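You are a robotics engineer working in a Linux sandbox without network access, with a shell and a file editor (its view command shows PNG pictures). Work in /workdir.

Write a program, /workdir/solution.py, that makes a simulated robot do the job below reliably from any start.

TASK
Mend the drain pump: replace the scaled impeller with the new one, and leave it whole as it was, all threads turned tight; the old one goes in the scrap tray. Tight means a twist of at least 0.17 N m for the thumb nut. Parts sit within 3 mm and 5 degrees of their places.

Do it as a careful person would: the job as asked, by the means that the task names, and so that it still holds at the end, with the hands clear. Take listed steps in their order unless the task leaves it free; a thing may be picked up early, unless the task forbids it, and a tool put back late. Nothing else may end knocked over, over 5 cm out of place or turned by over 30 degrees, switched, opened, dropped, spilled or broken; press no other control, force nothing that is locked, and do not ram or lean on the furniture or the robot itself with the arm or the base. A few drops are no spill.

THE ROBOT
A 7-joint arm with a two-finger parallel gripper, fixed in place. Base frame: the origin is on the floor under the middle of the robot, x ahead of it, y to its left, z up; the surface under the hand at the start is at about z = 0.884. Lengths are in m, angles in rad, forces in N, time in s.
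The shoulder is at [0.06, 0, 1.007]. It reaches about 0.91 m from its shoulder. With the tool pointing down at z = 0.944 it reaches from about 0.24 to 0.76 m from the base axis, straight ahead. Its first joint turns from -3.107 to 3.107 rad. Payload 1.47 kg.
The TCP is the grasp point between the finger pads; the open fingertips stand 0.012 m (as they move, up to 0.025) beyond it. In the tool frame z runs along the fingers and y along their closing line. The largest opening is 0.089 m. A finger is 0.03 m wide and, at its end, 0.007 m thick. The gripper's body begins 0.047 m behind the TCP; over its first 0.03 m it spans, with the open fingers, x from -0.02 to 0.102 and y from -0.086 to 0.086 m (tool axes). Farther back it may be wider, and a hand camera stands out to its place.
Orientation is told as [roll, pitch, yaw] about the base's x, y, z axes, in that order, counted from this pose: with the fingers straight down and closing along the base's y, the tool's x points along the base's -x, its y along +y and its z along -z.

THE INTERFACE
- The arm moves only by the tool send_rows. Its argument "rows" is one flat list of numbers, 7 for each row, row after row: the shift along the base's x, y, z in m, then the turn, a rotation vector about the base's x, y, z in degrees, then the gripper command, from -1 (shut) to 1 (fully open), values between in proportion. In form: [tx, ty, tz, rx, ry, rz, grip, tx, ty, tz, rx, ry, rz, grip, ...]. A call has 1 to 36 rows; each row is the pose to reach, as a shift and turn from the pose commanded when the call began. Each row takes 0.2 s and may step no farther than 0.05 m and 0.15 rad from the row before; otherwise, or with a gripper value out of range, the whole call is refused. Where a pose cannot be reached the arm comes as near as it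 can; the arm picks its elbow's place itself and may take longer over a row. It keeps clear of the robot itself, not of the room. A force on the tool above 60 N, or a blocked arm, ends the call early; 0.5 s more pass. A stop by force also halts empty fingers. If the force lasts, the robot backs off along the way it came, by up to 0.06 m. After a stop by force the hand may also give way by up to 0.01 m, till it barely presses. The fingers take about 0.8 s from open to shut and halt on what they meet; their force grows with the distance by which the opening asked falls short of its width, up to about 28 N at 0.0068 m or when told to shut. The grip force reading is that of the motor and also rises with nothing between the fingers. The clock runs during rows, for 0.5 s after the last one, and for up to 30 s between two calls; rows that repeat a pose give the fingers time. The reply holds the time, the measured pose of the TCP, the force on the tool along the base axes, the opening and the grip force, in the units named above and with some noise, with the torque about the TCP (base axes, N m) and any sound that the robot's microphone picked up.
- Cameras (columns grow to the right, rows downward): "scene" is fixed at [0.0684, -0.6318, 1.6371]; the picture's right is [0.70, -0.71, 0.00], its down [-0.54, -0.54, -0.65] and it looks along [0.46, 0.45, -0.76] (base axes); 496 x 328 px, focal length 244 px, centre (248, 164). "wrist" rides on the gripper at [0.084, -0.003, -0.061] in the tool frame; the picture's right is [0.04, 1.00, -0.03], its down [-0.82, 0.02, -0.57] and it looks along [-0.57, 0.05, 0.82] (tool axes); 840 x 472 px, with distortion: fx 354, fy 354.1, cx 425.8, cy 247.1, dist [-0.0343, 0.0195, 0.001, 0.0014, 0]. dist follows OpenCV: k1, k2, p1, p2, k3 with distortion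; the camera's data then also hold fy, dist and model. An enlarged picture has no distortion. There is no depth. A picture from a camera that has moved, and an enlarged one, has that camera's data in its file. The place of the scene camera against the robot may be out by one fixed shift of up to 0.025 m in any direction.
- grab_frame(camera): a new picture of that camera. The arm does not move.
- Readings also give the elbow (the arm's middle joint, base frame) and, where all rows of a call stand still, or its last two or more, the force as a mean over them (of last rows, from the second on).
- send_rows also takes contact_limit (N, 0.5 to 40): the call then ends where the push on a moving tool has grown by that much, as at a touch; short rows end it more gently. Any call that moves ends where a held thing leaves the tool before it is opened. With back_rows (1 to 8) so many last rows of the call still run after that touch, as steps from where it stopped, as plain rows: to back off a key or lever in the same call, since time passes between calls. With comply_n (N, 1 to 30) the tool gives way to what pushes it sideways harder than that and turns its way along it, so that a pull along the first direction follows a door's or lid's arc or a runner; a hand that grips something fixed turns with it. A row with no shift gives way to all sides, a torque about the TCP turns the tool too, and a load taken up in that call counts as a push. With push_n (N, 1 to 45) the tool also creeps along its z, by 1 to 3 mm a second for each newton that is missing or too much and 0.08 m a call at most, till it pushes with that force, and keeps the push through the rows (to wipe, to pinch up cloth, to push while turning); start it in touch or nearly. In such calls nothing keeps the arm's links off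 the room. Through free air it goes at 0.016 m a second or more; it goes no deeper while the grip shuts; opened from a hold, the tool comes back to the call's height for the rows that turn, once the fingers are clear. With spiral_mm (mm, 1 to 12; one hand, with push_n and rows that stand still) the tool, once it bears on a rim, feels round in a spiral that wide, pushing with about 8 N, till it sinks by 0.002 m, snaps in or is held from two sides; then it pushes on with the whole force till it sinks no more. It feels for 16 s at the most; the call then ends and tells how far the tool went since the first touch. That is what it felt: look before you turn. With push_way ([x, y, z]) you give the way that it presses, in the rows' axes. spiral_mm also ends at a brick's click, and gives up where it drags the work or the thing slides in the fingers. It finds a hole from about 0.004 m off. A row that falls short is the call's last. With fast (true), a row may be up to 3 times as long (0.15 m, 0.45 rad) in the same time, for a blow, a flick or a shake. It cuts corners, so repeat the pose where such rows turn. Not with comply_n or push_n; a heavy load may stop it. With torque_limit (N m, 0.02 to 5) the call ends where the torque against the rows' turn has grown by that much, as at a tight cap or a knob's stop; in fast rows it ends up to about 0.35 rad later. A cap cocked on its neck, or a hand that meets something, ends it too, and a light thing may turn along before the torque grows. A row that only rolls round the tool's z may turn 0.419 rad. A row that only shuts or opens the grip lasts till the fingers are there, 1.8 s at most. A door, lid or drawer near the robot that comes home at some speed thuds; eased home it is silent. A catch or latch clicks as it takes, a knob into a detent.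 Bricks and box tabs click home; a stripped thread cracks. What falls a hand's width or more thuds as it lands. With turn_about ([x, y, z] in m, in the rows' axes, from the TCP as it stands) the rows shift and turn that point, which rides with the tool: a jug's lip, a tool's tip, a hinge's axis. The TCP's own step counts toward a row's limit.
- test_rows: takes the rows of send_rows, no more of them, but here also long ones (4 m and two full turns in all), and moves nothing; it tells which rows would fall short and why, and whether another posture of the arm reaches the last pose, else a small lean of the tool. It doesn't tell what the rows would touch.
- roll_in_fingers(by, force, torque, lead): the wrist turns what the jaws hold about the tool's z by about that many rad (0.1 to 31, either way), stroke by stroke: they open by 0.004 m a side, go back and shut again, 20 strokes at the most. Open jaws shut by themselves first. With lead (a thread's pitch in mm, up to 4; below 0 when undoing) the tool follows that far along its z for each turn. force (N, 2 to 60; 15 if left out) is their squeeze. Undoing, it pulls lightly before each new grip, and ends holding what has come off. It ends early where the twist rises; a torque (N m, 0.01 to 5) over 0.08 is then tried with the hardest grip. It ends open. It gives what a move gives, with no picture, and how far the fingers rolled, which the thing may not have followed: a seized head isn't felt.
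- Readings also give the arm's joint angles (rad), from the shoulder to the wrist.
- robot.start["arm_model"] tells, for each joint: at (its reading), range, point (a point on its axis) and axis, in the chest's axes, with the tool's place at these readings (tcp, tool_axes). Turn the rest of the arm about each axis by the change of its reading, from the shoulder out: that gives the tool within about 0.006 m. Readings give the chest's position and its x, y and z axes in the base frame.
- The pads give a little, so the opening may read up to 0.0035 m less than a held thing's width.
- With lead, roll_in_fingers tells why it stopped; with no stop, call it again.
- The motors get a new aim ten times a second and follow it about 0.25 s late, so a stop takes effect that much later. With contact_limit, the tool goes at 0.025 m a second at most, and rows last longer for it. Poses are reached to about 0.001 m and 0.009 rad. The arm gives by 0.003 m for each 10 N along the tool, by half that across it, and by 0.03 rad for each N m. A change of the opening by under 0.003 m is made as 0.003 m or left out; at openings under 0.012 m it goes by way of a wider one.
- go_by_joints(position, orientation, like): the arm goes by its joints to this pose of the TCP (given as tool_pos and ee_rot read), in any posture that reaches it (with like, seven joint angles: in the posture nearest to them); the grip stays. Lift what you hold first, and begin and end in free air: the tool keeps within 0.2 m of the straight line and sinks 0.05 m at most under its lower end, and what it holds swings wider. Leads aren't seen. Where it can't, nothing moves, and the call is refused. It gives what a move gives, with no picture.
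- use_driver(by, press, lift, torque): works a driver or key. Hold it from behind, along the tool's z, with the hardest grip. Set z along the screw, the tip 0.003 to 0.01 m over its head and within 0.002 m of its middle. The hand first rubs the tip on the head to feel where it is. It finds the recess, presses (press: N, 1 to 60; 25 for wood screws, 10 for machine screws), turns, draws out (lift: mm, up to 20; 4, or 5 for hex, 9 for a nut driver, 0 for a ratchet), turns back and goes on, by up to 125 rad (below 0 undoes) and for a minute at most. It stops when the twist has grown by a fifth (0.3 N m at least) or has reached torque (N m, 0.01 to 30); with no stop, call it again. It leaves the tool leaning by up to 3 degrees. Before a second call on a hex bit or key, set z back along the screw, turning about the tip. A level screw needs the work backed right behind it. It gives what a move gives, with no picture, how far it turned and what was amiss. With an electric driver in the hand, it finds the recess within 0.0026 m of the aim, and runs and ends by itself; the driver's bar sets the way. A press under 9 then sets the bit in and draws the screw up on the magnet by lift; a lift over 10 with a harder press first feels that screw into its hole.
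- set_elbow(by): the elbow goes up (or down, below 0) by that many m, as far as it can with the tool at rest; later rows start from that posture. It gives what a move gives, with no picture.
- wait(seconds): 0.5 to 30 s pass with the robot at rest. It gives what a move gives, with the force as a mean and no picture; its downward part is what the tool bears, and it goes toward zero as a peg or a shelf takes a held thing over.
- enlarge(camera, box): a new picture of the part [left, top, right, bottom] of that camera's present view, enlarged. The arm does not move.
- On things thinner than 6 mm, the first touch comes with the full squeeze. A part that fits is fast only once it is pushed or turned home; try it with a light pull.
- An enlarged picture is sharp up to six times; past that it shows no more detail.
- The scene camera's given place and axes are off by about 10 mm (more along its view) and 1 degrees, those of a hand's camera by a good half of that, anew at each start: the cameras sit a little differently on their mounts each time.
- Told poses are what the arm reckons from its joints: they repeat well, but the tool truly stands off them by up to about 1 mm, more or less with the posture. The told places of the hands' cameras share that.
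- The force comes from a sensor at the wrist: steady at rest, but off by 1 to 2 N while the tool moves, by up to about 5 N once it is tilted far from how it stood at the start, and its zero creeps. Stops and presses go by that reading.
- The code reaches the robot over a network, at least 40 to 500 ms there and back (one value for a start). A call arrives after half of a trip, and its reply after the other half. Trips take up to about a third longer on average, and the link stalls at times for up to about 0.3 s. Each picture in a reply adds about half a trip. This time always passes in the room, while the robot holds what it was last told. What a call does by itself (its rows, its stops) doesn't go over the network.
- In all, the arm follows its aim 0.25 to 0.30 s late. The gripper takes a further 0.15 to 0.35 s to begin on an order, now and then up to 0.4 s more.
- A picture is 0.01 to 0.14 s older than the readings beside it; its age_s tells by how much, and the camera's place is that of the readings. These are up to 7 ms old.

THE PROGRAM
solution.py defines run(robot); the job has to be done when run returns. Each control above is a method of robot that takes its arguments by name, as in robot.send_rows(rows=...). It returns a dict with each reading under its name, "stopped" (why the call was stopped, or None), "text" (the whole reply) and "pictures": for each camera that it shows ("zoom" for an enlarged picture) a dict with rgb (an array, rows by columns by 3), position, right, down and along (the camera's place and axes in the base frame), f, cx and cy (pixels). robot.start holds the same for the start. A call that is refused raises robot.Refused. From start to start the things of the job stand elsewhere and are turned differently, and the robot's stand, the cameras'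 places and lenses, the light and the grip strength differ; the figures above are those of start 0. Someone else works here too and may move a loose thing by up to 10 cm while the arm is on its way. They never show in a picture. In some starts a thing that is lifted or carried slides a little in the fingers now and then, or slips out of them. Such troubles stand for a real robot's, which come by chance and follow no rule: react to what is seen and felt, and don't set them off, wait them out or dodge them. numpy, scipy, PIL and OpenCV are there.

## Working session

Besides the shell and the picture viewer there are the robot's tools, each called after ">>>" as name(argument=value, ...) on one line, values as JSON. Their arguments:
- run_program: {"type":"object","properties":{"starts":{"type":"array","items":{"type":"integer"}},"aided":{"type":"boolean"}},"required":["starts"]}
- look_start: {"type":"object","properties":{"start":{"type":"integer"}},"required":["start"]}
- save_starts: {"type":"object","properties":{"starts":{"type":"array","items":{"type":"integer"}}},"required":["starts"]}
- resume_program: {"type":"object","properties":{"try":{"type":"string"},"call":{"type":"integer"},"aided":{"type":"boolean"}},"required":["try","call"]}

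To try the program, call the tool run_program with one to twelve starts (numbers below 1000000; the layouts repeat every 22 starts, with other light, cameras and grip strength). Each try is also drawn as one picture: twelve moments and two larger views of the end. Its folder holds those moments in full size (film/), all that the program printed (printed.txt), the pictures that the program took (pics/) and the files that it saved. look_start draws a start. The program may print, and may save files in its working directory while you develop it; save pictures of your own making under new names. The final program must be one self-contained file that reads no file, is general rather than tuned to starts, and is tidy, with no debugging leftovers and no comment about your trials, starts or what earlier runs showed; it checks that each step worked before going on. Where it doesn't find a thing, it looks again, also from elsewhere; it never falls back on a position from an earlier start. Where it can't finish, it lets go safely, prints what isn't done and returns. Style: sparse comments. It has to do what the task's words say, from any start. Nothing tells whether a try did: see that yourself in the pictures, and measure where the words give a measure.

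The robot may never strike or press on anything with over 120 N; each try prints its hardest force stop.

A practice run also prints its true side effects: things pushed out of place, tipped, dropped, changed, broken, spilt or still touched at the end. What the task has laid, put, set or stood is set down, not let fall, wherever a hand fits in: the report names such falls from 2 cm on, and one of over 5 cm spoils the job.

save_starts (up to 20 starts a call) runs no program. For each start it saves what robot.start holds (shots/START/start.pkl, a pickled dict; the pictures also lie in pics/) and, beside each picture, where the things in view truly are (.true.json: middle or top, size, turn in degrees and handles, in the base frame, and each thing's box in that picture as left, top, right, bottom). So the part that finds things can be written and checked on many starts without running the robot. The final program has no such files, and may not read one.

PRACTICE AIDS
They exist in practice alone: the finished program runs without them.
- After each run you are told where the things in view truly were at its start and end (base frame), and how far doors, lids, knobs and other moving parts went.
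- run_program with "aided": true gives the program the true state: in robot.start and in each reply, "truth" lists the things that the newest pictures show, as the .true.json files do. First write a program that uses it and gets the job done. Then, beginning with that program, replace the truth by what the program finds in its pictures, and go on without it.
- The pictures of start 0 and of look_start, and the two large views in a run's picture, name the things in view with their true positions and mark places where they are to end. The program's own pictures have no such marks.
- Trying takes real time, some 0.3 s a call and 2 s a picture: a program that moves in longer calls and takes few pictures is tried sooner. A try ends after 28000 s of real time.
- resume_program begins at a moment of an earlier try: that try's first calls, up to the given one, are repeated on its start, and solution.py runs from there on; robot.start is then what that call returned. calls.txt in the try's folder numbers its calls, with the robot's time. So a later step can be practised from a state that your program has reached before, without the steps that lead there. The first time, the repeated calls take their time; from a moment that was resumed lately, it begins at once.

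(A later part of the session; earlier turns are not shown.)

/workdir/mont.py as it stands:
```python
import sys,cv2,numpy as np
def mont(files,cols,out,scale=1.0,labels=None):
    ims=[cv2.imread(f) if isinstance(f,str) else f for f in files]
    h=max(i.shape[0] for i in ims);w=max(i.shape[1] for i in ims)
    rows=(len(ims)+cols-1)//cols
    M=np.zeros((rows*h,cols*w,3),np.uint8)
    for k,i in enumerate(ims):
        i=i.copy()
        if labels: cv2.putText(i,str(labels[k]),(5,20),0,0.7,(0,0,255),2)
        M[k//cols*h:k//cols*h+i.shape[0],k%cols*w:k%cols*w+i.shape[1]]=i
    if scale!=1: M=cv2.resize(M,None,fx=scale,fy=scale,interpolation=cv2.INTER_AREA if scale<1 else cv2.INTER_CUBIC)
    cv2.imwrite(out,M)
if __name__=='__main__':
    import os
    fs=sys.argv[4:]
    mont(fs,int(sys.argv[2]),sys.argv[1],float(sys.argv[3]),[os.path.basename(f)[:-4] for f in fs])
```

>>> run_program(starts=[0,9,21,6], aided=true)

```text
start 0: the program ran to its end; ended at 166 s after 82 calls; force stops 0; side effects: pump nut1 is still touched; picture: runs/006_start0/film.png
truly, at the start (base frame, m): new impeller middle [0.531, -0.337, 0.902], turned 22.0 degrees; pump housing middle [0.411, -0.401, 0.967], turned -128.0 degrees; clamp plate middle [0.432, -0.417, 0.981], turned -128.0 degrees; thumb nut middle [0.455, -0.435, 0.99], turned 60.0 degrees; thumb nut middle [0.431, -0.376, 0.989], turned -128.0 degrees; thumb nut middle [0.391, -0.427, 0.989], turned -128.0 degrees; pump scrap top [0.355, -0.587, 0.897], turned 45.0 degrees
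truly, at the end (base frame, m): new impeller middle [0.532, -0.337, 0.902], turned 22.0 degrees; pump housing middle [0.412, -0.401, 0.967], turned -128.0 degrees; clamp plate middle [0.432, -0.417, 0.981], turned -128.0 degrees; thumb nut middle [0.455, -0.434, 0.99], turned 60.0 degrees; thumb nut middle [0.431, -0.375, 1.005], turned -8.0 degrees; thumb nut middle [0.392, -0.426, 0.989], turned -128.0 degrees; pump scrap top [0.355, -0.587, 0.897], turned 45.0 degrees; pump motor middle [0.426, -0.412, 0.939], turned -128.0 degrees; pump parts board middle [0.445, -0.419, 0.888], turned -135.0 degrees; scrap tray middle [0.355, -0.587, 0.905], turned 45.0 degrees; pump leaflet middle [0.69, -0.551, 1.017], turned -134.0 degrees; dosing cup middle [0.435, -0.679, 0.917], turned -135.0 degrees; rechargeable battery middle [0.675, -0.163, 0.895], turned -116.0 degrees; lantern switch middle [0.736, -0.215, 0.897], turned to -0.0 degrees (shut 0.0, open 60.0); rechargeable battery middle [0.689, -0.134, 0.895], turned -116.0 degrees; lantern battery lid middle [0.774, -0.241, 0.934], turned to -0.0 degrees (shut 0.0, open 85.0)
truly, parts that move: lantern switch turns from 0 (shut) to 60 (open) degrees: -0 at the start, -0 to -0 on the way, -0 at the end; lantern battery lid turns from 0 (shut) to 85 (open) degrees: -0 at the start, -0 to -0 on the way, -0 at the end
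 t: 154.7 | tool_pos: [0.4308, -0.376, 1.0243] | ee_rot: [0.002, 0.0, -1.031] | F: [0.3, 0.1, -1.0] | mean force: [0.35, 0.07, -1.07] | T: [-0.01, 0.05, 0.01] | opening: 0.0245 | grip_force: 27.5 | q: [-1.574, 0.253, 0.888, 1.665, -0.199, 1.319, -2.761]
TRUTH [('thumb nut', [0.455, -0.434, 0.99], 60.0, 0, [0.977, 1.003]), ('thumb nut', [0.431, -0.376, 0.995], -9.0, 0, [0.982, 1.008]), ('thumb nut', [0.392, -0.426, 0.989], -128.0, 0, [0.976, 1.002]), ('pump motor', [0.426, -0.412, 0.939], -128.0, 0, [0.893, 0.986])] 17:30:56
>> [ 0.431  -0.376   1.0229] 5.251 {} t: 155.7 | tool_pos: [0.4307, -0.3761, 1.0234] | ee_rot: [0.002, 0.0, -1.031] | F: [0.1, 0.0, -0.9] | T: [0.01, 0.01, 0.01] | opening: 0.0245 | grip_force: 28.1 | q: [-1.573, 0.253, 0.887, 1.667, -0.201, 1.316, -2.761]
>> [ 0.431  -0.376   1.0229] -0.149 {} t: 161.0 | tool_pos: [0.4313, -0.3755, 1.0233] | ee_rot: [-0.002, -0.004, -0.152] | F: [0.4, 0.0, -0.1] | T: [0.02, 0.04, 0.0] | opening: 0.0245 | grip_force: 28.2 | q: [-1.098, 0.176, 0.339, 1.676, -0.061, 1.297, 2.545]
>> [ 0.431  -0.376   1.0259] -0.149 {} t: 162.2 | tool_pos: [0.431, -0.3758, 1.026] | ee_rot: [-0.002, -0.002, -0.152] | F: [0.2, 0.1, -1.1] | mean force: [0.39, 0.12, -1.04] | T: [-0.01, 0.03, 0.0] | opening: 0.0245 | grip_force: 27.9 | q: [-1.096, 0.176, 0.337, 1.667, -0.061, 1.306, 2.545]
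>> [ 0.431  -0.376   1.0289] -0.149 {} t: 163.5 | tool_pos: [0.431, -0.3757, 1.0288] | ee_rot: [-0.002, -0.002, -0.152] | F: [0.2, -0.1, -1.3] | mean force: [0.25, -0.02, -1.1] | T: [0.03, 0.04, 0.0] | opening: 0.0245 | grip_force: 28.6 | q: [-1.096, 0.176, 0.337, 1.66, -0.059, 1.312, 2.543]
>> [ 0.431  -0.376   1.0319] -0.149 {} t: 164.8 | tool_pos: [0.4313, -0.3756, 1.0318] | ee_rot: [-0.002, -0.004, -0.152] | F: [0.3, -0.1, -0.9] | mean force: [0.27, -0.03, -0.85] | T: [0.01, 0.04, -0.01] | opening: 0.0245 | grip_force: 27.8 | q: [-1.094, 0.175, 0.335, 1.653, -0.059, 1.321, 2.543]
>> [ 0.431  -0.376   1.0349] -0.149 {} t: 166.0 | tool_pos: [0.4309, -0.3759, 1.0354] | ee_rot: [-0.002, -0.004, -0.152] | F: [0.2, 0.0, -1.0] | mean force: [0.22, -0.1, -1.06] | T: [0.01, 0.03, 0.0] | opening: 0.0245 | grip_force: 28.0 | q: [-1.094, 0.175, 0.335, 1.644, -0.059, 1.33, 2.543]
TRUTH [('thumb nut', [0.455, -0.434, 0.99], 60.0, 0, [0.977, 1.003]), ('thumb nut', [0.431, -0.375, 1.005], -8.0, 0, [0.991, 1.018]), ('thumb nut', [0.392, -0.426, 0.989], -128.0, 0, [0.976, 1.002]), ('pump motor', [0.426, -0.412, 0.939], -128.0, 0, [0.893, 0.986])] 17:31:16

start 9: the program ran to its end; ended at 104 s after 48 calls; force stops 0; side effects: pump nut1 is still touched; picture: runs/006_start9/film.png
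truly, at the start (base frame, m): new impeller middle [0.669, 0.063, 0.907], turned -98.0 degrees; pump housing middle [0.648, -0.056, 0.975], turned -102.0 degrees; clamp plate middle [0.674, -0.062, 0.989], turned -102.0 degrees; thumb nut middle [0.704, -0.068, 0.998], turned -94.0 degrees; thumb nut middle [0.654, -0.023, 0.999], turned 64.0 degrees; thumb nut middle [0.641, -0.089, 0.998], turned -102.0 degrees; pump scrap top [0.708, -0.273, 0.901], turned -1.0 degrees
truly, at the end (base frame, m): new impeller middle [0.669, 0.064, 0.907], turned -98.0 degrees; pump housing middle [0.647, -0.056, 0.975], turned -101.0 degrees; clamp plate middle [0.674, -0.061, 0.989], turned -101.0 degrees; thumb nut middle [0.704, -0.067, 0.998], turned -93.0 degrees; thumb nut middle [0.654, -0.023, 1.017], turned 119.0 degrees; thumb nut middle [0.641, -0.089, 0.998], turned -101.0 degrees; pump scrap top [0.708, -0.273, 0.901], turned -1.0 degrees; pump motor middle [0.666, -0.06, 0.946], turned -101.0 degrees; pump parts board middle [0.656, -0.076, 0.892], turned -91.0 degrees; pump leaflet middle [0.922, 0.003, 1.021], turned -85.0 degrees; scrap tray middle [0.708, -0.273, 0.909], turned -1.0 degrees; peg drawer middle [0.507, 0.006, 0.737], slid to 0.0609 (shut 0.0, open 0.4); rechargeable battery middle [0.652, 0.316, 0.899], turned -104.0 degrees; lantern battery lid middle [0.844, 0.294, 0.938], turned to -0.0 degrees (shut 0.0, open 85.0); rechargeable battery middle [0.66, 0.347, 0.899], turned -104.0 degrees; battery tray middle [0.664, 0.362, 0.896], turned -104.0 degrees
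truly, parts that move: peg drawer slides from 0 (shut) to 400 (open) mm: 60.9 at the start, 60.9 to 60.9 on the way, 60.9 at the end; lantern battery lid turns from 0 (shut) to 85 (open) degrees: -0 at the start, -0 to -0 on the way, -0 at the end; lantern switch turns from 0 (shut) to 60 (open) degrees: -0 at the start, -0 to -0 on the way, -0 at the end
34, 1.0314] | ee_rot: [-0.002, 0.0, -0.681] | F: [-0.5, -0.1, -0.1] | T: [0.04, -0.06, -0.01] | opening: 0.0239 | grip_force: 28.1 | q: [-2.681, -0.515, 2.423, 1.285, 0.332, 1.463, -2.69]
>> [ 0.654  -0.023   1.0334] 5.601 {} t: 95.4 | tool_pos: [0.654, -0.0233, 1.0332] | ee_rot: [0.0, 0.0, -0.681] | F: [-0.8, 0.1, -0.8] | mean force: [-0.71, 0.02, -0.81] | T: [0.0, -0.13, 0.0] | opening: 0.0239 | grip_force: 27.0 | q: [-2.681, -0.515, 2.419, 1.279, 0.333, 1.468, -2.69]
TRUTH [('thumb nut', [0.704, -0.067, 0.998], -93.0, 0, [0.985, 1.012]), ('thumb nut', [0.654, -0.023, 1.004], 119.0, 0, [0.99, 1.018]), ('thumb nut', [0.641, -0.089, 0.998], -101.0, 0, [0.984, 1.012]), ('pump motor', [0.666, -0.06, 0.946], -101.0, 0, [0.897, 0.995])] 17:28:38
>> [ 0.654  -0.023   1.0349] 5.601 {} t: 97.4 | tool_pos: [0.654, -0.0234, 1.0342] | ee_rot: [0.0, 0.0, -0.681] | F: [-0.9, 0.0, -1.0] | mean force: [-0.82, 0.0, -0.71] | T: [-0.01, -0.14, 0.0] | opening: 0.0239 | grip_force: 27.9 | q: [-2.681, -0.515, 2.419, 1.276, 0.333, 1.471, -2.69]
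>> [ 0.654  -0.023   1.0379] 5.601 {} t: 99.0 | tool_pos: [0.6538, -0.0229, 1.0375] | ee_rot: [-0.002, 0.0, -0.681] | F: [-0.8, -0.2, -0.6] | mean force: [-0.82, -0.13, -0.59] | T: [0.02, -0.12, -0.01] | opening: 0.0239 | grip_force: 28.3 | q: [-2.683, -0.517, 2.417, 1.265, 0.333, 1.482, -2.69]
>> [ 0.654  -0.023   1.0409] 5.601 {} t: 100.5 | tool_pos: [0.6546, -0.0234, 1.0407] | ee_rot: [-0.002, 0.002, -0.681] | F: [-0.5, -0.1, -1.0] | mean force: [-0.55, -0.12, -0.77] | T: [0.01, -0.06, -0.01] | opening: 0.0239 | grip_force: 27.8 | q: [-2.688, -0.52, 2.417, 1.25, 0.337, 1.492, -2.69]
>> [ 0.654  -0.023   1.0439] 5.601 {} t: 102.1 | tool_pos: [0.6546, -0.0234, 1.0435] | ee_rot: [-0.002, 0.0, -0.681] | F: [-0.5, -0.2, -1.1] | mean force: [-0.52, -0.17, -0.83] | T: [0.02, -0.07, 0.0] | opening: 0.0239 | grip_force: 27.8 | q: [-2.69, -0.522, 2.416, 1.239, 0.337, 1.501, -2.69]
>> [ 0.654  -0.023   1.0469] 5.601 {} t: 103.7 | tool_pos: [0.6544, -0.0234, 1.0465] | ee_rot: [-0.002, 0.0, -0.681] | F: [-0.2, 0.2, -0.8] | mean force: [-0.34, 0.03, -0.77] | T: [-0.04, -0.03, 0.0] | opening: 0.0239 | grip_force: 28.0 | q: [-2.691, -0.522, 2.414, 1.229, 0.339, 1.511, -2.688]
TRUTH [('thumb nut', [0.704, -0.067, 0.998], -93.0, 0, [0.985, 1.012]), ('thumb nut', [0.654, -0.023, 1.017], 119.0, 0, [1.004, 1.031]), ('thumb nut', [0.641, -0.089, 0.998], -101.0, 0, [0.984, 1.012]), ('pump motor', [0.666, -0.06, 0.946], -101.0, 0, [0.897, 0.995])] 17:28:56

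start 21: the program ran to its end; ended at 111 s after 52 calls; force stops 0; side effects: pump nut1 is still touched; picture: runs/006_start21/film.png
truly, at the start (base frame, m): new impeller middle [0.573, -0.27, 0.889], turned 132.0 degrees; pump housing middle [0.488, -0.414, 0.953], turned -121.0 degrees; clamp plate middle [0.51, -0.427, 0.966], turned -121.0 degrees; thumb nut middle [0.534, -0.442, 0.974], turned -121.0 degrees; thumb nut middle [0.504, -0.388, 0.975], turned -163.0 degrees; thumb nut middle [0.472, -0.441, 0.974], turned -121.0 degrees; pump scrap top [0.479, -0.614, 0.884], turned 52.0 degrees; rechargeable battery middle [0.708, -0.046, 0.883], turned -161.0 degrees; pump motor middle [0.503, -0.424, 0.926], turned -121.0 degrees; rechargeable battery middle [0.738, -0.036, 0.883], turned -161.0 degrees; pump parts board middle [0.527, -0.417, 0.876], turned -121.0 degrees; battery tray middle [0.753, -0.03, 0.88], turned -161.0 degrees; rechargeable battery middle [0.768, -0.025, 0.883], turned -161.0 degrees
truly, at the end (base frame, m): new impeller middle [0.573, -0.27, 0.889], turned 132.0 degrees; pump housing middle [0.488, -0.415, 0.953], turned -121.0 degrees; clamp plate middle [0.51, -0.428, 0.966], turned -121.0 degrees; thumb nut middle [0.534, -0.443, 0.974], turned -121.0 degrees; thumb nut middle [0.504, -0.388, 0.994], turned -156.0 degrees; thumb nut middle [0.472, -0.442, 0.974], turned -121.0 degrees; pump scrap top [0.479, -0.614, 0.884], turned 52.0 degrees; pump motor middle [0.503, -0.424, 0.926], turned -121.0 degrees; pump parts board middle [0.527, -0.417, 0.876], turned -121.0 degrees; scrap tray middle [0.479, -0.614, 0.892], turned 52.0 degrees; pump leaflet middle [0.806, -0.471, 1.004], turned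 -122.0 degrees; dosing cup middle [0.582, -0.671, 0.904], turned -121.0 degrees; measuring jug middle [0.617, -0.763, 0.937], turned -3.0 degrees; lantern battery lid middle [0.846, -0.169, 0.921], turned to -0.0 degrees (shut 0.0, open 85.0)
truly, parts that move: lantern switch turns from 0 (shut) to 60 (open) degrees: -0 at the start, -0 to -0 on the way, -0 at the end; lantern battery lid turns from 0 (shut) to 85 (open) degrees: -0 at the start, -0 to -0 on the way, -0 at the end
1.0075] | ee_rot: [0.002, -0.002, -1.035] | F: [-0.5, -0.3, -0.3] | T: [0.07, -0.07, 0.0] | opening: 0.0238 | grip_force: 28.2 | q: [-1.084, 0.435, 0.482, 1.4, -0.201, 1.353, -2.704]
>> [ 0.504  -0.388   1.0094] 5.245 {} t: 103.2 | tool_pos: [0.5039, -0.3883, 1.0093] | ee_rot: [0.0, -0.002, -1.038] | F: [-0.1, 0.0, -0.5] | mean force: [-0.22, -0.03, -0.4] | T: [0.01, -0.01, 0.01] | opening: 0.0238 | grip_force: 28.0 | q: [-1.082, 0.435, 0.48, 1.395, -0.201, 1.358, -2.7]
TRUTH [('thumb nut', [0.534, -0.443, 0.974], -121.0, 0, [0.961, 0.987]), ('thumb nut', [0.504, -0.388, 0.981], -156.0, 0, [0.968, 0.994]), ('thumb nut', [0.472, -0.442, 0.974], -121.0, 0, [0.961, 0.987]), ('pump motor', [0.503, -0.424, 0.926], -121.0, 0, [0.88, 0.971])] 17:28:47
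>> [ 0.504  -0.388   1.0109] 5.245 {} t: 105.0 | tool_pos: [0.5037, -0.3883, 1.0101] | ee_rot: [0.0, -0.002, -1.038] | F: [-0.2, 0.0, -0.3] | mean force: [-0.13, -0.02, -0.42] | T: [0.02, -0.03, 0.0] | opening: 0.0238 | grip_force: 28.4 | q: [-1.082, 0.435, 0.48, 1.393, -0.201, 1.361, -2.7]
>> [ 0.504  -0.388   1.0139] 5.245 {} t: 106.4 | tool_pos: [0.5039, -0.3881, 1.0129] | ee_rot: [0.0, -0.002, -1.038] | F: [-0.4, -0.1, -0.7] | mean force: [-0.24, -0.13, -0.45] | T: [0.02, -0.06, 0.0] | opening: 0.0238 | grip_force: 27.7 | q: [-1.08, 0.435, 0.48, 1.384, -0.201, 1.368, -2.702]
>> [ 0.504  -0.388   1.0169] 5.245 {} t: 107.8 | tool_pos: [0.5039, -0.3882, 1.0169] | ee_rot: [0.0, -0.002, -1.038] | F: [-0.2, 0.1, -0.4] | mean force: [-0.27, 0.03, -0.41] | T: [-0.01, -0.03, 0.0] | opening: 0.0238 | grip_force: 27.9 | q: [-1.079, 0.435, 0.48, 1.374, -0.201, 1.379, -2.702]
>> [ 0.504  -0.388   1.0199] 5.245 {} t: 109.2 | tool_pos: [0.504, -0.3879, 1.0194] | ee_rot: [0.0, -0.002, -1.038] | F: [-0.6, 0.0, -0.3] | mean force: [-0.52, 0.14, -0.42] | T: [0.0, -0.1, 0.0] | opening: 0.0238 | grip_force: 27.6 | q: [-1.077, 0.435, 0.48, 1.365, -0.199, 1.388, -2.702]
>> [ 0.504  -0.388   1.0229] 5.245 {} t: 110.7 | tool_pos: [0.504, -0.3881, 1.0222] | ee_rot: [0.0, -0.002, -1.038] | F: [-0.1, -0.1, -0.5] | mean force: [-0.08, -0.19, -0.56] | T: [0.02, -0.02, 0.01] | opening: 0.0238 | grip_force: 27.9 | q: [-1.075, 0.435, 0.48, 1.356, -0.199, 1.396, -2.704]
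TRUTH [('thumb nut', [0.534, -0.443, 0.974], -121.0, 0, [0.961, 0.987]), ('thumb nut', [0.504, -0.388, 0.994], -156.0, 0, [0.981, 1.007]), ('thumb nut', [0.472, -0.442, 0.974], -121.0, 0, [0.961, 0.987]), ('pump motor', [0.503, -0.424, 0.926], -121.0, 0, [0.88, 0.971])] 17:29:02

start 6: the program ran to its end; ended at 99 s after 52 calls; force stops 0; side effects: pump nut1 is still touched; picture: runs/006_start6/film.png
truly, at the start (base frame, m): new impeller middle [0.434, -0.381, 0.908], turned 173.0 degrees; pump housing middle [0.479, -0.452, 0.976], turned -154.0 degrees; clamp plate middle [0.49, -0.476, 0.99], turned -154.0 degrees; thumb nut middle [0.504, -0.504, 0.999], turned -154.0 degrees; thumb nut middle [0.508, -0.437, 0.999], turned 90.0 degrees; thumb nut middle [0.449, -0.466, 0.999], turned -36.0 degrees; pump scrap top [0.328, -0.614, 0.902], turned -56.0 degrees; pump motor middle [0.487, -0.469, 0.947], turned -154.0 degrees; rechargeable battery middle [0.757, -0.169, 0.9], turned -149.0 degrees; pump parts board middle [0.49, -0.464, 0.894], turned -146.0 degrees; rechargeable battery middle [0.784, -0.152, 0.9], turned -149.0 degrees; battery tray middle [0.798, -0.144, 0.897], turned -149.0 degrees; rechargeable battery middle [0.811, -0.135, 0.9], turned -149.0 degrees; rechargeable battery middle [0.839, -0.119, 0.9], turned -149.0 degrees
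truly, at the end (base frame, m): new impeller middle [0.434, -0.38, 0.908], turned 173.0 degrees; pump housing middle [0.479, -0.452, 0.976], turned -154.0 degrees; clamp plate middle [0.49, -0.476, 0.99], turned -154.0 degrees; thumb nut middle [0.504, -0.503, 0.999], turned -154.0 degrees; thumb nut middle [0.509, -0.438, 1.019], turned 96.0 degrees; thumb nut middle [0.449, -0.466, 0.999], turned -36.0 degrees; pump scrap top [0.329, -0.614, 0.902], turned -56.0 degrees; pump motor middle [0.487, -0.469, 0.947], turned -154.0 degrees; pump parts board middle [0.49, -0.464, 0.894], turned -146.0 degrees; pump leaflet middle [0.703, -0.642, 1.022], turned -149.0 degrees; scrap tray middle [0.329, -0.614, 0.911], turned -56.0 degrees; dosing cup middle [0.43, -0.718, 0.922], turned -146.0 degrees; lantern battery lid middle [0.918, -0.377, 0.939], turned to -0.0 degrees (shut 0.0, open 85.0); battery tray middle [0.798, -0.144, 0.897], turned -149.0 degrees
truly, parts that move: lantern battery lid turns from 0 (shut) to 85 (open) degrees: -0 at the start, -0 to -0 on the way, -0 at the end; lantern switch turns from 0 (shut) to 60 (open) degrees: -0 at the start, -0 to -0 on the way, -0 at the end
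ot: [0.001, -0.006, -1.159] | F: [-0.3, -0.3, -0.6] | T: [0.05, -0.05, -0.01] | opening: 0.0244 | grip_force: 28.4 | q: [-0.986, 0.59, 0.354, 1.072, -0.195, 1.504, -2.66]
>> [ 0.508  -0.437   1.0344] 5.129 {} t: 92.5 | tool_pos: [0.5087, -0.4376, 1.0336] | ee_rot: [0.001, -0.006, -1.159] | F: [-0.2, -0.3, -0.2] | mean force: [-0.27, -0.31, -0.39] | T: [0.04, -0.02, 0.0] | opening: 0.0244 | grip_force: 28.0 | q: [-0.984, 0.592, 0.354, 1.063, -0.195, 1.511, -2.66]
TRUTH [('thumb nut', [0.504, -0.503, 0.999], -154.0, 0, [0.985, 1.012]), ('thumb nut', [0.509, -0.437, 1.006], 96.0, 0, [0.992, 1.02]), ('thumb nut', [0.449, -0.466, 0.999], -36.0, 0, [0.985, 1.013]), ('pump motor', [0.487, -0.469, 0.947], -154.0, 0, [0.898, 0.996])] 17:28:27
>> [ 0.508  -0.437   1.0359] 5.129 {} t: 93.9 | tool_pos: [0.5087, -0.4372, 1.0352] | ee_rot: [0.001, -0.006, -1.159] | F: [-0.1, -0.6, -0.6] | mean force: [-0.27, -0.33, -0.41] | T: [0.09, -0.01, 0.0] | opening: 0.0244 | grip_force: 27.8 | q: [-0.984, 0.592, 0.353, 1.059, -0.195, 1.515, -2.66]
>> [ 0.508  -0.437   1.0389] 5.129 {} t: 95.2 | tool_pos: [0.5088, -0.4371, 1.0376] | ee_rot: [0.001, -0.006, -1.159] | F: [0.0, -0.3, -0.6] | mean force: [-0.18, -0.32, -0.39] | T: [0.06, 0.01, 0.01] | opening: 0.0244 | grip_force: 28.0 | q: [-0.983, 0.595, 0.353, 1.047, -0.195, 1.524, -2.662]
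>> [ 0.508  -0.437   1.0419] 5.129 {} t: 96.4 | tool_pos: [0.5085, -0.4375, 1.0411] | ee_rot: [0.001, -0.006, -1.159] | F: [-0.2, -0.4, -0.3] | mean force: [-0.13, -0.35, -0.3] | T: [0.06, -0.01, 0.0] | opening: 0.0244 | grip_force: 28.2 | q: [-0.979, 0.599, 0.353, 1.031, -0.197, 1.536, -2.662]
>> [ 0.508  -0.437   1.0449] 5.129 {} t: 97.7 | tool_pos: [0.5087, -0.4374, 1.044] | ee_rot: [0.001, -0.006, -1.159] | F: [-0.2, -0.1, -0.5] | mean force: [-0.13, -0.17, -0.31] | T: [0.02, -0.02, 0.0] | opening: 0.0244 | grip_force: 27.2 | q: [-0.977, 0.6, 0.353, 1.019, -0.197, 1.546, -2.663]
>> [ 0.508  -0.437   1.0479] 5.129 {} t: 99.0 | tool_pos: [0.5084, -0.4376, 1.0469] | ee_rot: [0.001, -0.006, -1.159] | F: [-0.1, 0.0, -0.2] | mean force: [-0.3, -0.15, -0.31] | T: [0.0, -0.02, -0.01] | opening: 0.0244 | grip_force: 28.4 | q: [-0.974, 0.604, 0.351, 1.005, -0.197, 1.557, -2.663]
TRUTH [('thumb nut', [0.504, -0.503, 0.999], -154.0, 0, [0.985, 1.012]), ('thumb nut', [0.509, -0.438, 1.019], 96.0, 0, [1.005, 1.033]), ('thumb nut', [0.449, -0.466, 0.999], -36.0, 0, [0.985, 1.013]), ('pump motor', [0.487, -0.469, 0.947], -154.0, 0, [0.898, 0.996])] 17:28:40
```

```bash
cd /workdir; ls runs; R=runs/006_start0; cut -c1-420 $R/printed.txt | sed 's/| q: .*\]//; s/ee_rot/r/; s/tool_pos/p/'
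```

```text
003_start0
004_start0
005_start0
006_start0
006_start21
006_start6
006_start9
>> [ 0.4257 -0.4127  1.117 ] -0.712 {'fast': True} t: 3.5 | p: [0.4254, -0.4132, 1.1183] | r: [-0.005, -0.003, -0.712] | F: [0.3, 0.0, -0.3] | T: [-0.01, 0.05, 0.0] | opening: 0.0887 | grip_force: 0.1 
t: 4.5 | p: [0.4254, -0.4131, 1.1182] | r: [-0.005, -0.002, -0.712] | F: [0.3, 0.1, -0.2] | T: [-0.02, 0.04, -0.01] | opening: 0.0887 | grip_force: 0.1  | out of reach, approached as far as the arm can: row 1
>> [ 0.4257 -0.4127  1.067 ] -0.052 {'fast': True} t: 6.3 | p: [0.4259, -0.4127, 1.0669] | r: [0.0, 0.005, -0.054] | F: [0.2, 0.2, 0.1] | T: [-0.03, 0.03, 0.0] | opening: 0.0887 | grip_force: 0.1 
>> [ 0.4257 -0.4127  1.067 ] 1.557 {'fast': True} t: 8.4 | p: [0.4257, -0.4128, 1.067] | r: [0.0, 0.002, 1.56] | F: [0.1, 0.0, -0.2] | T: [0.0, 0.01, -0.01] | opening: 0.0887 | grip_force: 0.0 
>> [ 0.4257 -0.4127  1.067 ] 3.183 {'fast': True} t: 10.2 | p: [0.4258, -0.4129, 1.0671] | r: [0.002, 0.003, -3.098] | F: [0.2, -0.2, -0.3] | T: [0.03, 0.03, -0.01] | opening: 0.0887 | grip_force: 0.1 
>> [ 0.4257 -0.4127  1.067 ] 4.822 {'fast': True} t: 12.3 | p: [0.4255, -0.4129, 1.0671] | r: [0.003, 0.002, -1.459] | F: [0.1, 0.0, -0.2] | T: [0.0, 0.02, -0.01] | opening: 0.0887 | grip_force: 0.0 
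TRUTH [('pump motor', [0.426, -0.413, 0.939], -128.0, 0, [0.893, 0.986])] 17:25:00
>> [ 0.431  -0.376   1.0429] -0.149 {'fast': True} t: 15.9 | p: [0.4307, -0.3764, 1.0429] | r: [0.002, -0.002, -0.15] | F: [-0.2, 0.1, -0.6] | T: [0.0, -0.02, -0.02] | opening: 0.0304 | grip_force: 0.1 
>> [ 0.431  -0.376   1.0229] -0.149 {'contact_limit': 6} t: 17.5 | p: [0.4307, -0.3761, 1.0234] | r: [0.002, -0.002, -0.149] | F: [0.0, 0.1, -0.1] | T: [-0.01, 0.02, 0.01] | opening: 0.0304 | grip_force: 0.0 
>> [ 0.431  -0.376   1.0229] -0.149 {} t: 18.8 | p: [0.4307, -0.3762, 1.0236] | r: [0.0, -0.002, -0.15] | F: [-0.3, -0.4, -0.1] | mean force: [-0.11, -0.17, -0.05] | T: [-0.02, -0.01, -0.02] | opening: 0.0236 | grip_force: 28.0 
>> [ 0.431  -0.376   1.0229] -0.149 {} t: 19.8 | p: [0.4307, -0.3762, 1.0236] | r: [0.0, -0.002, -0.15] | F: [-0.3, -0.4, 0.0] | mean force: [-0.3, -0.42, -0.08] | T: [-0.03, 0.02, -0.02] | opening: 0.0236 | grip_force: 27.9 
>> [ 0.431  -0.376   1.0209] -0.149 {} t: 21.1 | p: [0.4307, -0.3762, 1.0236] | r: [0.0, -0.002, -0.15] | F: [-2.0, -0.5, 3.0] | mean force: [-2.0, -0.54, 3.07] | T: [0.0, 0.05, -0.01] | opening: 0.0236 | grip_force: 27.8 
>> [ 0.431  -0.376   1.0209] -0.089 {} t: 21.9 | p: [0.4307, -0.3762, 1.0236] | r: [0.0, -0.002, -0.093] | F: [-1.7, -0.6, 3.1] | T: [0.09, 0.06, -0.06] | opening: 0.0236 | grip_force: 27.9 
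>> [ 0.431  -0.376   1.0209] -0.029 {} t: 22.8 | p: [0.4308, -0.3762, 1.0236] | r: [0.0, 0.0, -0.028] | F: [-1.7, -0.3, 3.1] | T: [0.04, 0.08, -0.05] | opening: 0.0236 | grip_force: 27.5 
>> [ 0.431  -0.376   1.0209] 0.031 {} t: 23.8 | p: [0.4308, -0.3761, 1.0236] | r: [0.0, 0.0, 0.03] | F: [-1.8, -0.3, 3.0] | T: [0.03, 0.08, -0.05] | opening: 0.0236 | grip_force: 28.0 
>> [ 0.431  -0.376   1.0209] 5.251 {} t: 27.0 | p: [0.4313, -0.3766, 1.0238] | r: [-0.007, -0.002, -1.032] | F: [-2.8, -0.7, 5.6] | T: [-0.09, 0.1, -0.02] | opening: 0.0231 | grip_force: 28.0 
>> [ 0.431  -0.376   1.0229] -0.149 {} t: 32.7 | p: [0.4313, -0.3761, 1.024] | r: [-0.004, -0.002, -0.148] | F: [0.2, -1.4, 0.2] | T: [-0.03, 0.01, -0.01] | opening: 0.024 | grip_force: 27.6 
>> [ 0.431  -0.376   1.0229] 5.251 {} t: 36.1 | p: [0.4309, -0.3764, 1.0247] | r: [-0.002, -0.005, -1.03] | F: [0.4, -2.4, 2.3] | T: [-0.02, 0.01, -0.01] | opening: 0.024 | grip_force: 27.4 
>> [ 0.431  -0.376   1.0229] -0.149 {} t: 41.2 | p: [0.4312, -0.3757, 1.0235] | r: [-0.002, 0.002, -0.15] | F: [1.2, -0.2, 0.1] | T: [-0.03, 0.04, -0.01] | opening: 0.0245 | grip_force: 27.9 
>> [ 0.431  -0.376   1.0229] 5.251 {} t: 44.8 | p: [0.4313, -0.3763, 1.0243] | r: [-0.003, 0.0, -1.026] | F: [-0.3, -1.0, 2.4] | T: [-0.01, 0.09, 0.01] | opening: 0.0245 | grip_force: 28.1 
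>> [ 0.431  -0.376   1.0244] 5.251 {} t: 46.0 | p: [0.4313, -0.3763, 1.0243] | r: [-0.002, 0.0, -1.033] | F: [0.3, -0.5, 0.0] | mean force: [0.33, -0.71, 0.31] | T: [-0.03, 0.06, 0.0] | opening: 0.0245 | grip_force: 27.6 
TRUTH [('thumb nut', [0.455, -0.435, 0.99], 60.0, 0, [0.977, 1.003]), ('thumb nut', [0.431, -0.375, 0.991], 84.0, 0, [0.978, 1.004]), ('thumb nut', [0.392, -0.426, 0.989], -128.0, 0, [0.976, 1.002]), ('pump motor', [0.426, -0.412, 0.939], -128.0, 0, [0.893, 0.986])] 17:26:16
>> [ 0.431  -0.376   1.0259] 5.251 {} t: 47.5 | p: [0.4313, -0.3763, 1.0243] | r: [-0.002, 0.0, -1.033] | F: [0.7, -0.2, -5.5] | mean force: [0.93, -0.56, -4.91] | T: [-0.04, 0.04, 0.0] | opening: 0.0245 | grip_force: 27.8 
>> [ 0.431  -0.376   1.0229] 5.251 {} t: 48.4 | p: [0.4313, -0.3763, 1.0243] | r: [-0.002, -0.002, -1.033] | F: [-0.9, 0.8, 0.6] | T: [0.04, 0.07, 0.0] | opening: 0.0245 | grip_force: 27.8 
>> [ 0.431  -0.376   1.0229] -0.149 {} t: 53.6 | p: [0.431, -0.3757, 1.0236] | r: [-0.002, 0.0, -0.152] | F: [0.2, 0.7, 0.3] | T: [0.01, 0.03, -0.02] | opening: 0.0245 | grip_force: 28.3 
>> [ 0.431  -0.376   1.0229] 5.251 {} t: 57.1 | p: [0.4308, -0.3757, 1.0242] | r: [-0.002, -0.004, -1.03] | F: [-0.6, 0.5, 2.8] | T: [0.04, 0.04, -0.02] | opening: 0.0245 | grip_force: 28.3 
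>> [ 0.431  -0.376   1.0244] 5.251 {} t: 58.3 | p: [0.4308, -0.3758, 1.0242] | r: [-0.001, -0.003, -1.033] | F: [0.4, -0.3, -2.4] | mean force: [0.49, -0.43, -1.36] | T: [-0.01, -0.01, 0.0] | opening: 0.0245 | grip_force: 27.7 
TRUTH [('thumb nut', [0.455, -0.435, 0.99], 60.0, 0, [0.977, 1.003]), ('thumb nut', [0.431, -0.375, 0.992], 34.0, 0, [0.978, 1.005]), ('thumb nut', [0.392, -0.426, 0.989], -128.0, 0, [0.976, 1.002]), ('pump motor', [0.426, -0.412, 0.939], -128.0, 0, [0.893, 0.986])] 17:26:48
>> [ 0.431  -0.376   1.0229] 5.251 {} t: 59.4 | p: [0.4309, -0.3757, 1.0242] | r: [-0.001, -0.003, -1.033] | F: [-0.7, 0.5, 1.4] | T: [0.04, 0.05, 0.0] | opening: 0.0245 | grip_force: 27.6 
>> [ 0.431  -0.376   1.0229] -0.149 {} t: 64.7 | p: [0.4312, -0.3757, 1.024] | r: [-0.003, -0.002, -0.151] | F: [0.3, -0.1, 0.2] | T: [0.0, 0.05, -0.01] | opening: 0.0245 | grip_force: 28.5 
>> [ 0.431  -0.376   1.0229] 5.251 {} t: 68.1 | p: [0.4311, -0.376, 1.0246] | r: [-0.004, -0.003, -1.024] | F: [-0.5, -0.3, 2.1] | T: [0.01, 0.03, 0.01] | opening: 0.0245 | grip_force: 27.6 
>> [ 0.431  -0.376   1.0244] 5.251 {} t: 69.5 | p: [0.4311, -0.376, 1.0246] | r: [-0.003, -0.003, -1.03] | F: [0.1, -0.4, 0.0] | mean force: [0.03, -0.59, 0.21] | T: [0.0, 0.01, 0.01] | opening: 0.0245 | grip_force: 28.1 
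TRUTH [('thumb nut', [0.455, -0.435, 0.99], 60.0, 0, [0.977, 1.003]), ('thumb nut', [0.431, -0.375, 0.992], -16.0, 0, [0.979, 1.006]), ('thumb nut', [0.392, -0.426, 0.989], -128.0, 0, [0.976, 1.002]), ('pump motor', [0.426, -0.412, 0.939], -128.0, 0, [0.893, 0.986])] 17:27:16
>> [ 0.431  -0.376   1.0259] 5.251 {} t: 71.0 | p: [0.4311, -0.376, 1.0247] | r: [-0.003, -0.003, -1.03] | F: [0.6, -0.3, -5.4] | mean force: [0.71, -0.59, -4.33] | T: [-0.01, -0.01, 0.01] | opening: 0.0245 | grip_force: 27.7 
>> [ 0.431  -0.376   1.0229] 5.251 {} t: 71.9 | p: [0.4311, -0.376, 1.0246] | r: [-0.003, -0.003, -1.03] | F: [-0.9, 0.8, 0.8] | T: [0.07, 0.06, 0.01] | opening: 0.0245 | grip_force: 28.1 
>> [ 0.431  -0.376   1.0229] -0.149 {} t: 77.3 | p: [0.431, -0.3758, 1.0232] | r: [0.0, 0.0, -0.152] | F: [0.2, 0.2, 0.0] | T: [0.0, 0.01, 0.0] | opening: 0.0245 | grip_force: 27.9 
>> [ 0.431  -0.376   1.0229] 5.251 {} t: 80.8 | p: [0.4312, -0.3756, 1.0239] | r: [0.0, -0.002, -1.03] | F: [0.0, 0.0, -0.2] | T: [0.0, 0.02, 0.0] | opening: 0.0245 | grip_force: 28.2 
>> [ 0.431  -0.376   1.0244] 5.251 {} t: 82.0 | p: [0.4312, -0.3756, 1.0246] | r: [0.0, -0.002, -1.033] | F: [0.2, -0.1, -1.0] | mean force: [0.11, -0.08, -1.04] | T: [0.01, 0.03, 0.0] | opening: 0.0245 | grip_force: 28.0 
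TRUTH [('thumb nut', [0.455, -0.434, 0.99], 60.0, 0, [0.977, 1.003]), ('thumb nut', [0.431, -0.375, 0.994], -67.0, 0, [0.98, 1.007]), ('thumb nut', [0.392, -0.426, 0.989], -128.0, 0, [0.976, 1.002]), ('pump motor', [0.426, -0.412, 0.939], -128.0, 0, [0.893, 0.986])] 17:27:49
>> [ 0.431  -0.376   1.0229] 5.251 {} t: 83.1 | p: [0.4311, -0.376, 1.0237] | r: [0.0, -0.002, -1.033] | F: [0.0, -0.1, -0.1] | T: [0.0, 0.01, 0.0] | opening: 0.0245 | grip_force: 27.9 
>> [ 0.431  -0.376   1.0229] -0.149 {} t: 88.6 | p: [0.4307, -0.3761, 1.0233] | r: [-0.002, -0.002, -0.145] | F: [-0.1, -0.2, -0.2] | T: [0.02, 0.02, 0.0] | opening: 0.0236 | grip_force: 27.6 
>> [ 0.431  -0.376   1.0229] 5.251 {} t: 92.0 | p: [0.4309, -0.3757, 1.0233] | r: [-0.002, -0.002, -1.026] | F: [0.2, 0.4, -0.1] | T: [-0.03, 0.0, 0.02] | opening: 0.0236 | grip_force: 27.7 
>> [ 0.431  -0.376   1.0244] 5.251 {} t: 93.3 | p: [0.4306, -0.376, 1.0242] | r: [0.0, -0.002, -1.03] | F: [0.4, 0.3, -0.9] | mean force: [0.25, 0.24, -0.81] | T: [-0.02, 0.05, 0.0] | opening: 0.0236 | grip_force: 28.5 
TRUTH [('thumb nut', [0.455, -0.434, 0.99], 60.0, 0, [0.977, 1.003]), ('thumb nut', [0.431, -0.376, 0.994], -118.0, 0, [0.98, 1.007]), ('thumb nut', [0.392, -0.426, 0.989], -128.0, 0, [0.976, 1.002]), ('pump motor', [0.426, -0.412, 0.939], -128.0, 0, [0.893, 0.986])] 17:28:17
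>> [ 0.431  -0.376   1.0259] 5.251 {} t: 94.8 | p: [0.4306, -0.3758, 1.0265] | r: [0.0, -0.002, -1.03] | F: [0.0, 0.0, -1.0] | mean force: [-0.06, 0.05, -0.99] | T: [0.0, 0.0, 0.01] | opening: 0.0236 | grip_force: 28.5 
>> [ 0.431  -0.376   1.0229] 5.251 {} t: 95.6 | p: [0.4308, -0.3758, 1.0236] | r: [0.0, -0.002, -1.03] | F: [0.0, 0.3, -1.0] | T: [0.0, 0.01, 0.0] | opening: 0.0236 | grip_force: 27.7 
>> [ 0.431  -0.376   1.0229] -0.149 {} t: 101.3 | p: [0.4306, -0.3758, 1.0232] | r: [-0.004, -0.002, -0.145] | F: [-0.1, 0.1, -0.1] | T: [-0.01, -0.01, 0.01] | opening: 0.0231 | grip_force: 28.0 
>> [ 0.431  -0.376   1.0229] 5.251 {} t: 104.7 | p: [0.431, -0.3756, 1.0233] | r: [-0.002, -0.002, -1.032] | F: [0.2, -0.2, -0.3] | T: [0.03, 0.05, 0.0] | opening: 0.0228 | grip_force: 27.9 
>> [ 0.431  -0.376   1.0244] 5.251 {} t: 106.0 | p: [0.4308, -0.3755, 1.0246] | r: [-0.002, -0.002, -1.035] | F: [0.0, 0.0, -1.0] | mean force: [0.07, -0.05, -0.96] | T: [0.0, 0.0, 0.0] | opening: 0.0228 | grip_force: 28.4 
TRUTH [('thumb nut', [0.455, -0.434, 0.99], 60.0, 0, [0.977, 1.003]), ('thumb nut', [0.431, -0.376, 0.994], -170.0, 0, [0.981, 1.008]), ('thumb nut', [0.392, -0.426, 0.989], -128.0, 0, [0.976, 1.002]), ('pump motor', [0.426, -0.412, 0.939], -128.0, 0, [0.893, 0.986])] 17:28:51
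>> [ 0.431  -0.376   1.0229] 5.251 {} t: 107.0 | p: [0.4311, -0.3756, 1.0233] | r: [-0.002, -0.002, -1.035] | F: [0.1, -0.1, -0.3] | T: [0.02, 0.01, 0.0] | opening: 0.0228 | grip_force: 28.0 
>> [ 0.431  -0.376   1.0229] -0.149 {} t: 112.5 | p: [0.4316, -0.3755, 1.023] | r: [0.002, 0.0, -0.152] | F: [0.3, 0.4, -0.3] | T: [-0.02, 0.03, -0.01] | opening: 0.0231 | grip_force: 27.7 
>> [ 0.431  -0.376   1.0229] 5.251 {} t: 116.0 | p: [0.4312, -0.3755, 1.023] | r: [0.0, -0.002, -1.028] | F: [0.1, -0.4, -0.5] | T: [-0.03, 0.05, -0.01] | opening: 0.0228 | grip_force: 27.5 
>> [ 0.431  -0.376   1.0244] 5.251 {} t: 117.2 | p: [0.4313, -0.3754, 1.025] | r: [0.0, -0.003, -1.031] | F: [0.1, -0.1, -0.7] | mean force: [0.07, -0.1, -0.77] | T: [-0.01, 0.02, 0.0] | opening: 0.0228 | grip_force: 28.1 
TRUTH [('thumb nut', [0.455, -0.434, 0.99], 60.0, 0, [0.977, 1.003]), ('thumb nut', [0.431, -0.375, 0.995], 141.0, 0, [0.981, 1.008]), ('thumb nut', [0.392, -0.426, 0.989], -128.0, 0, [0.976, 1.002]), ('pump motor', [0.426, -0.412, 0.939], -128.0, 0, [0.893, 0.986])] 17:29:22
>> [ 0.431  -0.376   1.0259] 5.251 {} t: 118.7 | p: [0.4312, -0.3756, 1.0257] | r: [0.0, -0.003, -1.031] | F: [0.2, 0.0, -1.2] | mean force: [0.1, -0.02, -1.1] | T: [0.01, 0.03, 0.0] | opening: 0.0228 | grip_force: 28.1 
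>> [ 0.431  -0.376   1.0229] 5.251 {} t: 119.6 | p: [0.4311, -0.3756, 1.0234] | r: [0.0, -0.003, -1.031] | F: [0.1, -0.1, -0.9] | T: [0.01, 0.02, -0.01] | opening: 0.0228 | grip_force: 28.0 
>> [ 0.431  -0.376   1.0229] -0.149 {} t: 124.8 | p: [0.4313, -0.3759, 1.0235] | r: [0.0, -0.002, -0.152] | F: [0.3, 0.0, -0.2] | T: [-0.03, 0.02, 0.01] | opening: 0.0236 | grip_force: 28.1 
>> [ 0.431  -0.376   1.0229] 5.251 {} t: 128.3 | p: [0.4308, -0.3758, 1.0235] | r: [0.0, -0.002, -1.031] | F: [0.1, 0.3, -0.2] | T: [-0.01, 0.04, 0.01] | opening: 0.0236 | grip_force: 27.9 
>> [ 0.431  -0.376   1.0244] 5.251 {} t: 129.6 | p: [0.431, -0.3759, 1.0244] | r: [0.0, -0.004, -1.033] | F: [0.1, 0.3, -1.1] | mean force: [0.12, 0.2, -1.08] | T: [-0.04, 0.02, 0.01] | opening: 0.0236 | grip_force: 28.2 
TRUTH [('thumb nut', [0.455, -0.434, 0.99], 60.0, 0, [0.977, 1.003]), ('thumb nut', [0.431, -0.375, 0.994], 92.0, 0, [0.98, 1.007]), ('thumb nut', [0.392, -0.426, 0.989], -128.0, 0, [0.976, 1.002]), ('pump motor', [0.426, -0.412, 0.939], -128.0, 0, [0.893, 0.986])] 17:29:58
>> [ 0.431  -0.376   1.0229] 5.251 {} t: 130.6 | p: [0.431, -0.376, 1.0235] | r: [0.0, -0.004, -1.033] | F: [0.4, 0.0, -0.2] | T: [-0.01, 0.04, 0.01] | opening: 0.0236 | grip_force: 28.0 
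>> [ 0.431  -0.376   1.0229] -0.149 {} t: 135.9 | p: [0.4312, -0.3759, 1.0242] | r: [0.0, -0.002, -0.146] | F: [0.3, 0.4, 1.5] | T: [0.0, 0.03, 0.0] | opening: 0.024 | grip_force: 28.1 
>> [ 0.431  -0.376   1.0229] 5.251 {} t: 139.3 | p: [0.4309, -0.3756, 1.0242] | r: [-0.002, -0.002, -1.032] | F: [-0.6, 0.0, 2.8] | T: [0.0, 0.02, 0.0] | opening: 0.024 | grip_force: 27.7 
>> [ 0.431  -0.376   1.0244] 5.251 {} t: 140.6 | p: [0.4309, -0.3757, 1.0245] | r: [-0.002, -0.002, -1.032] | F: [0.3, -0.1, -1.0] | mean force: [0.43, -0.34, -0.84] | T: [-0.01, 0.03, 0.0] | opening: 0.024 | grip_force: 28.0 
TRUTH [('thumb nut', [0.455, -0.434, 0.99], 60.0, 0, [0.977, 1.003]), ('thumb nut', [0.431, -0.375, 0.994], 41.0, 0, [0.98, 1.007]), ('thumb nut', [0.392, -0.426, 0.989], -128.0, 0, [0.976, 1.002]), ('pump motor', [0.426, -0.412, 0.939], -128.0, 0, [0.893, 0.986])] 17:30:22
>> [ 0.431  -0.376   1.0259] 5.251 {} t: 142.1 | p: [0.4311, -0.3758, 1.0257] | r: [-0.002, -0.002, -1.032] | F: [0.4, -0.2, -1.1] | mean force: [0.24, -0.07, -1.01] | T: [0.03, 0.04, 0.0] | opening: 0.024 | grip_force: 27.5 
>> [ 0.431  -0.376   1.0229] 5.251 {} t: 143.7 | p: [0.4315, -0.3756, 1.0243] | r: [-0.002, -0.003, -1.032] | F: [-0.4, 0.4, 3.6] | T: [0.05, 0.05, -0.01] | opening: 0.024 | grip_force: 27.9 
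>> [ 0.431  -0.376   1.0229] -0.149 {} t: 149.2 | p: [0.4312, -0.3762, 1.0224] | r: [0.001, 0.003, -0.152] | F: [0.6, -0.1, -0.2] | T: [0.0, 0.06, 0.0] | opening: 0.0245 | grip_force: 28.1 
>> [ 0.431  -0.376   1.0229] 5.251 {} t: 152.6 | p: [0.4309, -0.3763, 1.0224] | r: [0.002, 0.0, -1.028] | F: [0.4, 0.2, -0.3] | T: [0.01, 0.07, 0.01] | opening: 0.0245 | grip_force: 27.6 
>> [ 0.431  -0.376   1.0244] 5.251 {} t: 154.7 | p: [0.4308, -0.376, 1.0243] | r: [0.002, 0.0, -1.031] | F: [0.3, 0.1, -1.0] | mean force: [0.35, 0.07, -1.07] | T: [-0.01, 0.05, 0.01] | opening: 0.0245 | grip_force: 27.5 
TRUTH [('thumb nut', [0.455, -0.434, 0.99], 60.0, 0, [0.977, 1.003]), ('thumb nut', [0.431, -0.376, 0.995], -9.0, 0, [0.982, 1.008]), ('thumb nut', [0.392, -0.426, 0.989], -128.0, 0, [0.976, 1.002]), ('pump motor', [0.426, -0.412, 0.939], -128.0, 0, [0.893, 0.986])] 17:30:56
>> [ 0.431  -0.376   1.0229] 5.251 {} t: 155.7 | p: [0.4307, -0.3761, 1.0234] | r: [0.002, 0.0, -1.031] | F: [0.1, 0.0, -0.9] | T: [0.01, 0.01, 0.01] | opening: 0.0245 | grip_force: 28.1 
>> [ 0.431  -0.376   1.0229] -0.149 {} t: 161.0 | p: [0.4313, -0.3755, 1.0233] | r: [-0.002, -0.004, -0.152] | F: [0.4, 0.0, -0.1] | T: [0.02, 0.04, 0.0] | opening: 0.0245 | grip_force: 28.2 
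>> [ 0.431  -0.376   1.0259] -0.149 {} t: 162.2 | p: [0.431, -0.3758, 1.026] | r: [-0.002, -0.002, -0.152] | F: [0.2, 0.1, -1.1] | mean force: [0.39, 0.12, -1.04] | T: [-0.01, 0.03, 0.0] | opening: 0.0245 | grip_force: 27.9 
>> [ 0.431  -0.376   1.0289] -0.149 {} t: 163.5 | p: [0.431, -0.3757, 1.0288] | r: [-0.002, -0.002, -0.152] | F: [0.2, -0.1, -1.3] | mean force: [0.25, -0.02, -1.1] | T: [0.03, 0.04, 0.0] | opening: 0.0245 | grip_force: 28.6 
>> [ 0.431  -0.376   1.0319] -0.149 {} t: 164.8 | p: [0.4313, -0.3756, 1.0318] | r: [-0.002, -0.004, -0.152] | F: [0.3, -0.1, -0.9] | mean force: [0.27, -0.03, -0.85] | T: [0.01, 0.04, -0.01] | opening: 0.0245 | grip_force: 27.8 
>> [ 0.431  -0.376   1.0349] -0.149 {} t: 166.0 | p: [0.4309, -0.3759, 1.0354] | r: [-0.002, -0.004, -0.152] | F: [0.2, 0.0, -1.0] | mean force: [0.22, -0.1, -1.06] | T: [0.01, 0.03, 0.0] | opening: 0.0245 | grip_force: 28.0 
TRUTH [('thumb nut', [0.455, -0.434, 0.99], 60.0, 0, [0.977, 1.003]), ('thumb nut', [0.431, -0.375, 1.005], -8.0, 0, [0.991, 1.018]), ('thumb nut', [0.392, -0.426, 0.989], -128.0, 0, [0.976, 1.002]), ('pump motor', [0.426, -0.412, 0.939], -128.0, 0, [0.893, 0.986])] 17:31:16
```

```bash
cd /workdir && python3 -c "
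from mont import *
fs=[f'runs/006_start{s}/{k}.png' for s in (0,9,21,6) for k in ('c0','c1','c2','up')]
mont([cv2.rotate(cv2.imread(f),cv2.ROTATE_180) for f in fs],4,'view/a.png',0.58)
"
```

```text
(no output)
```

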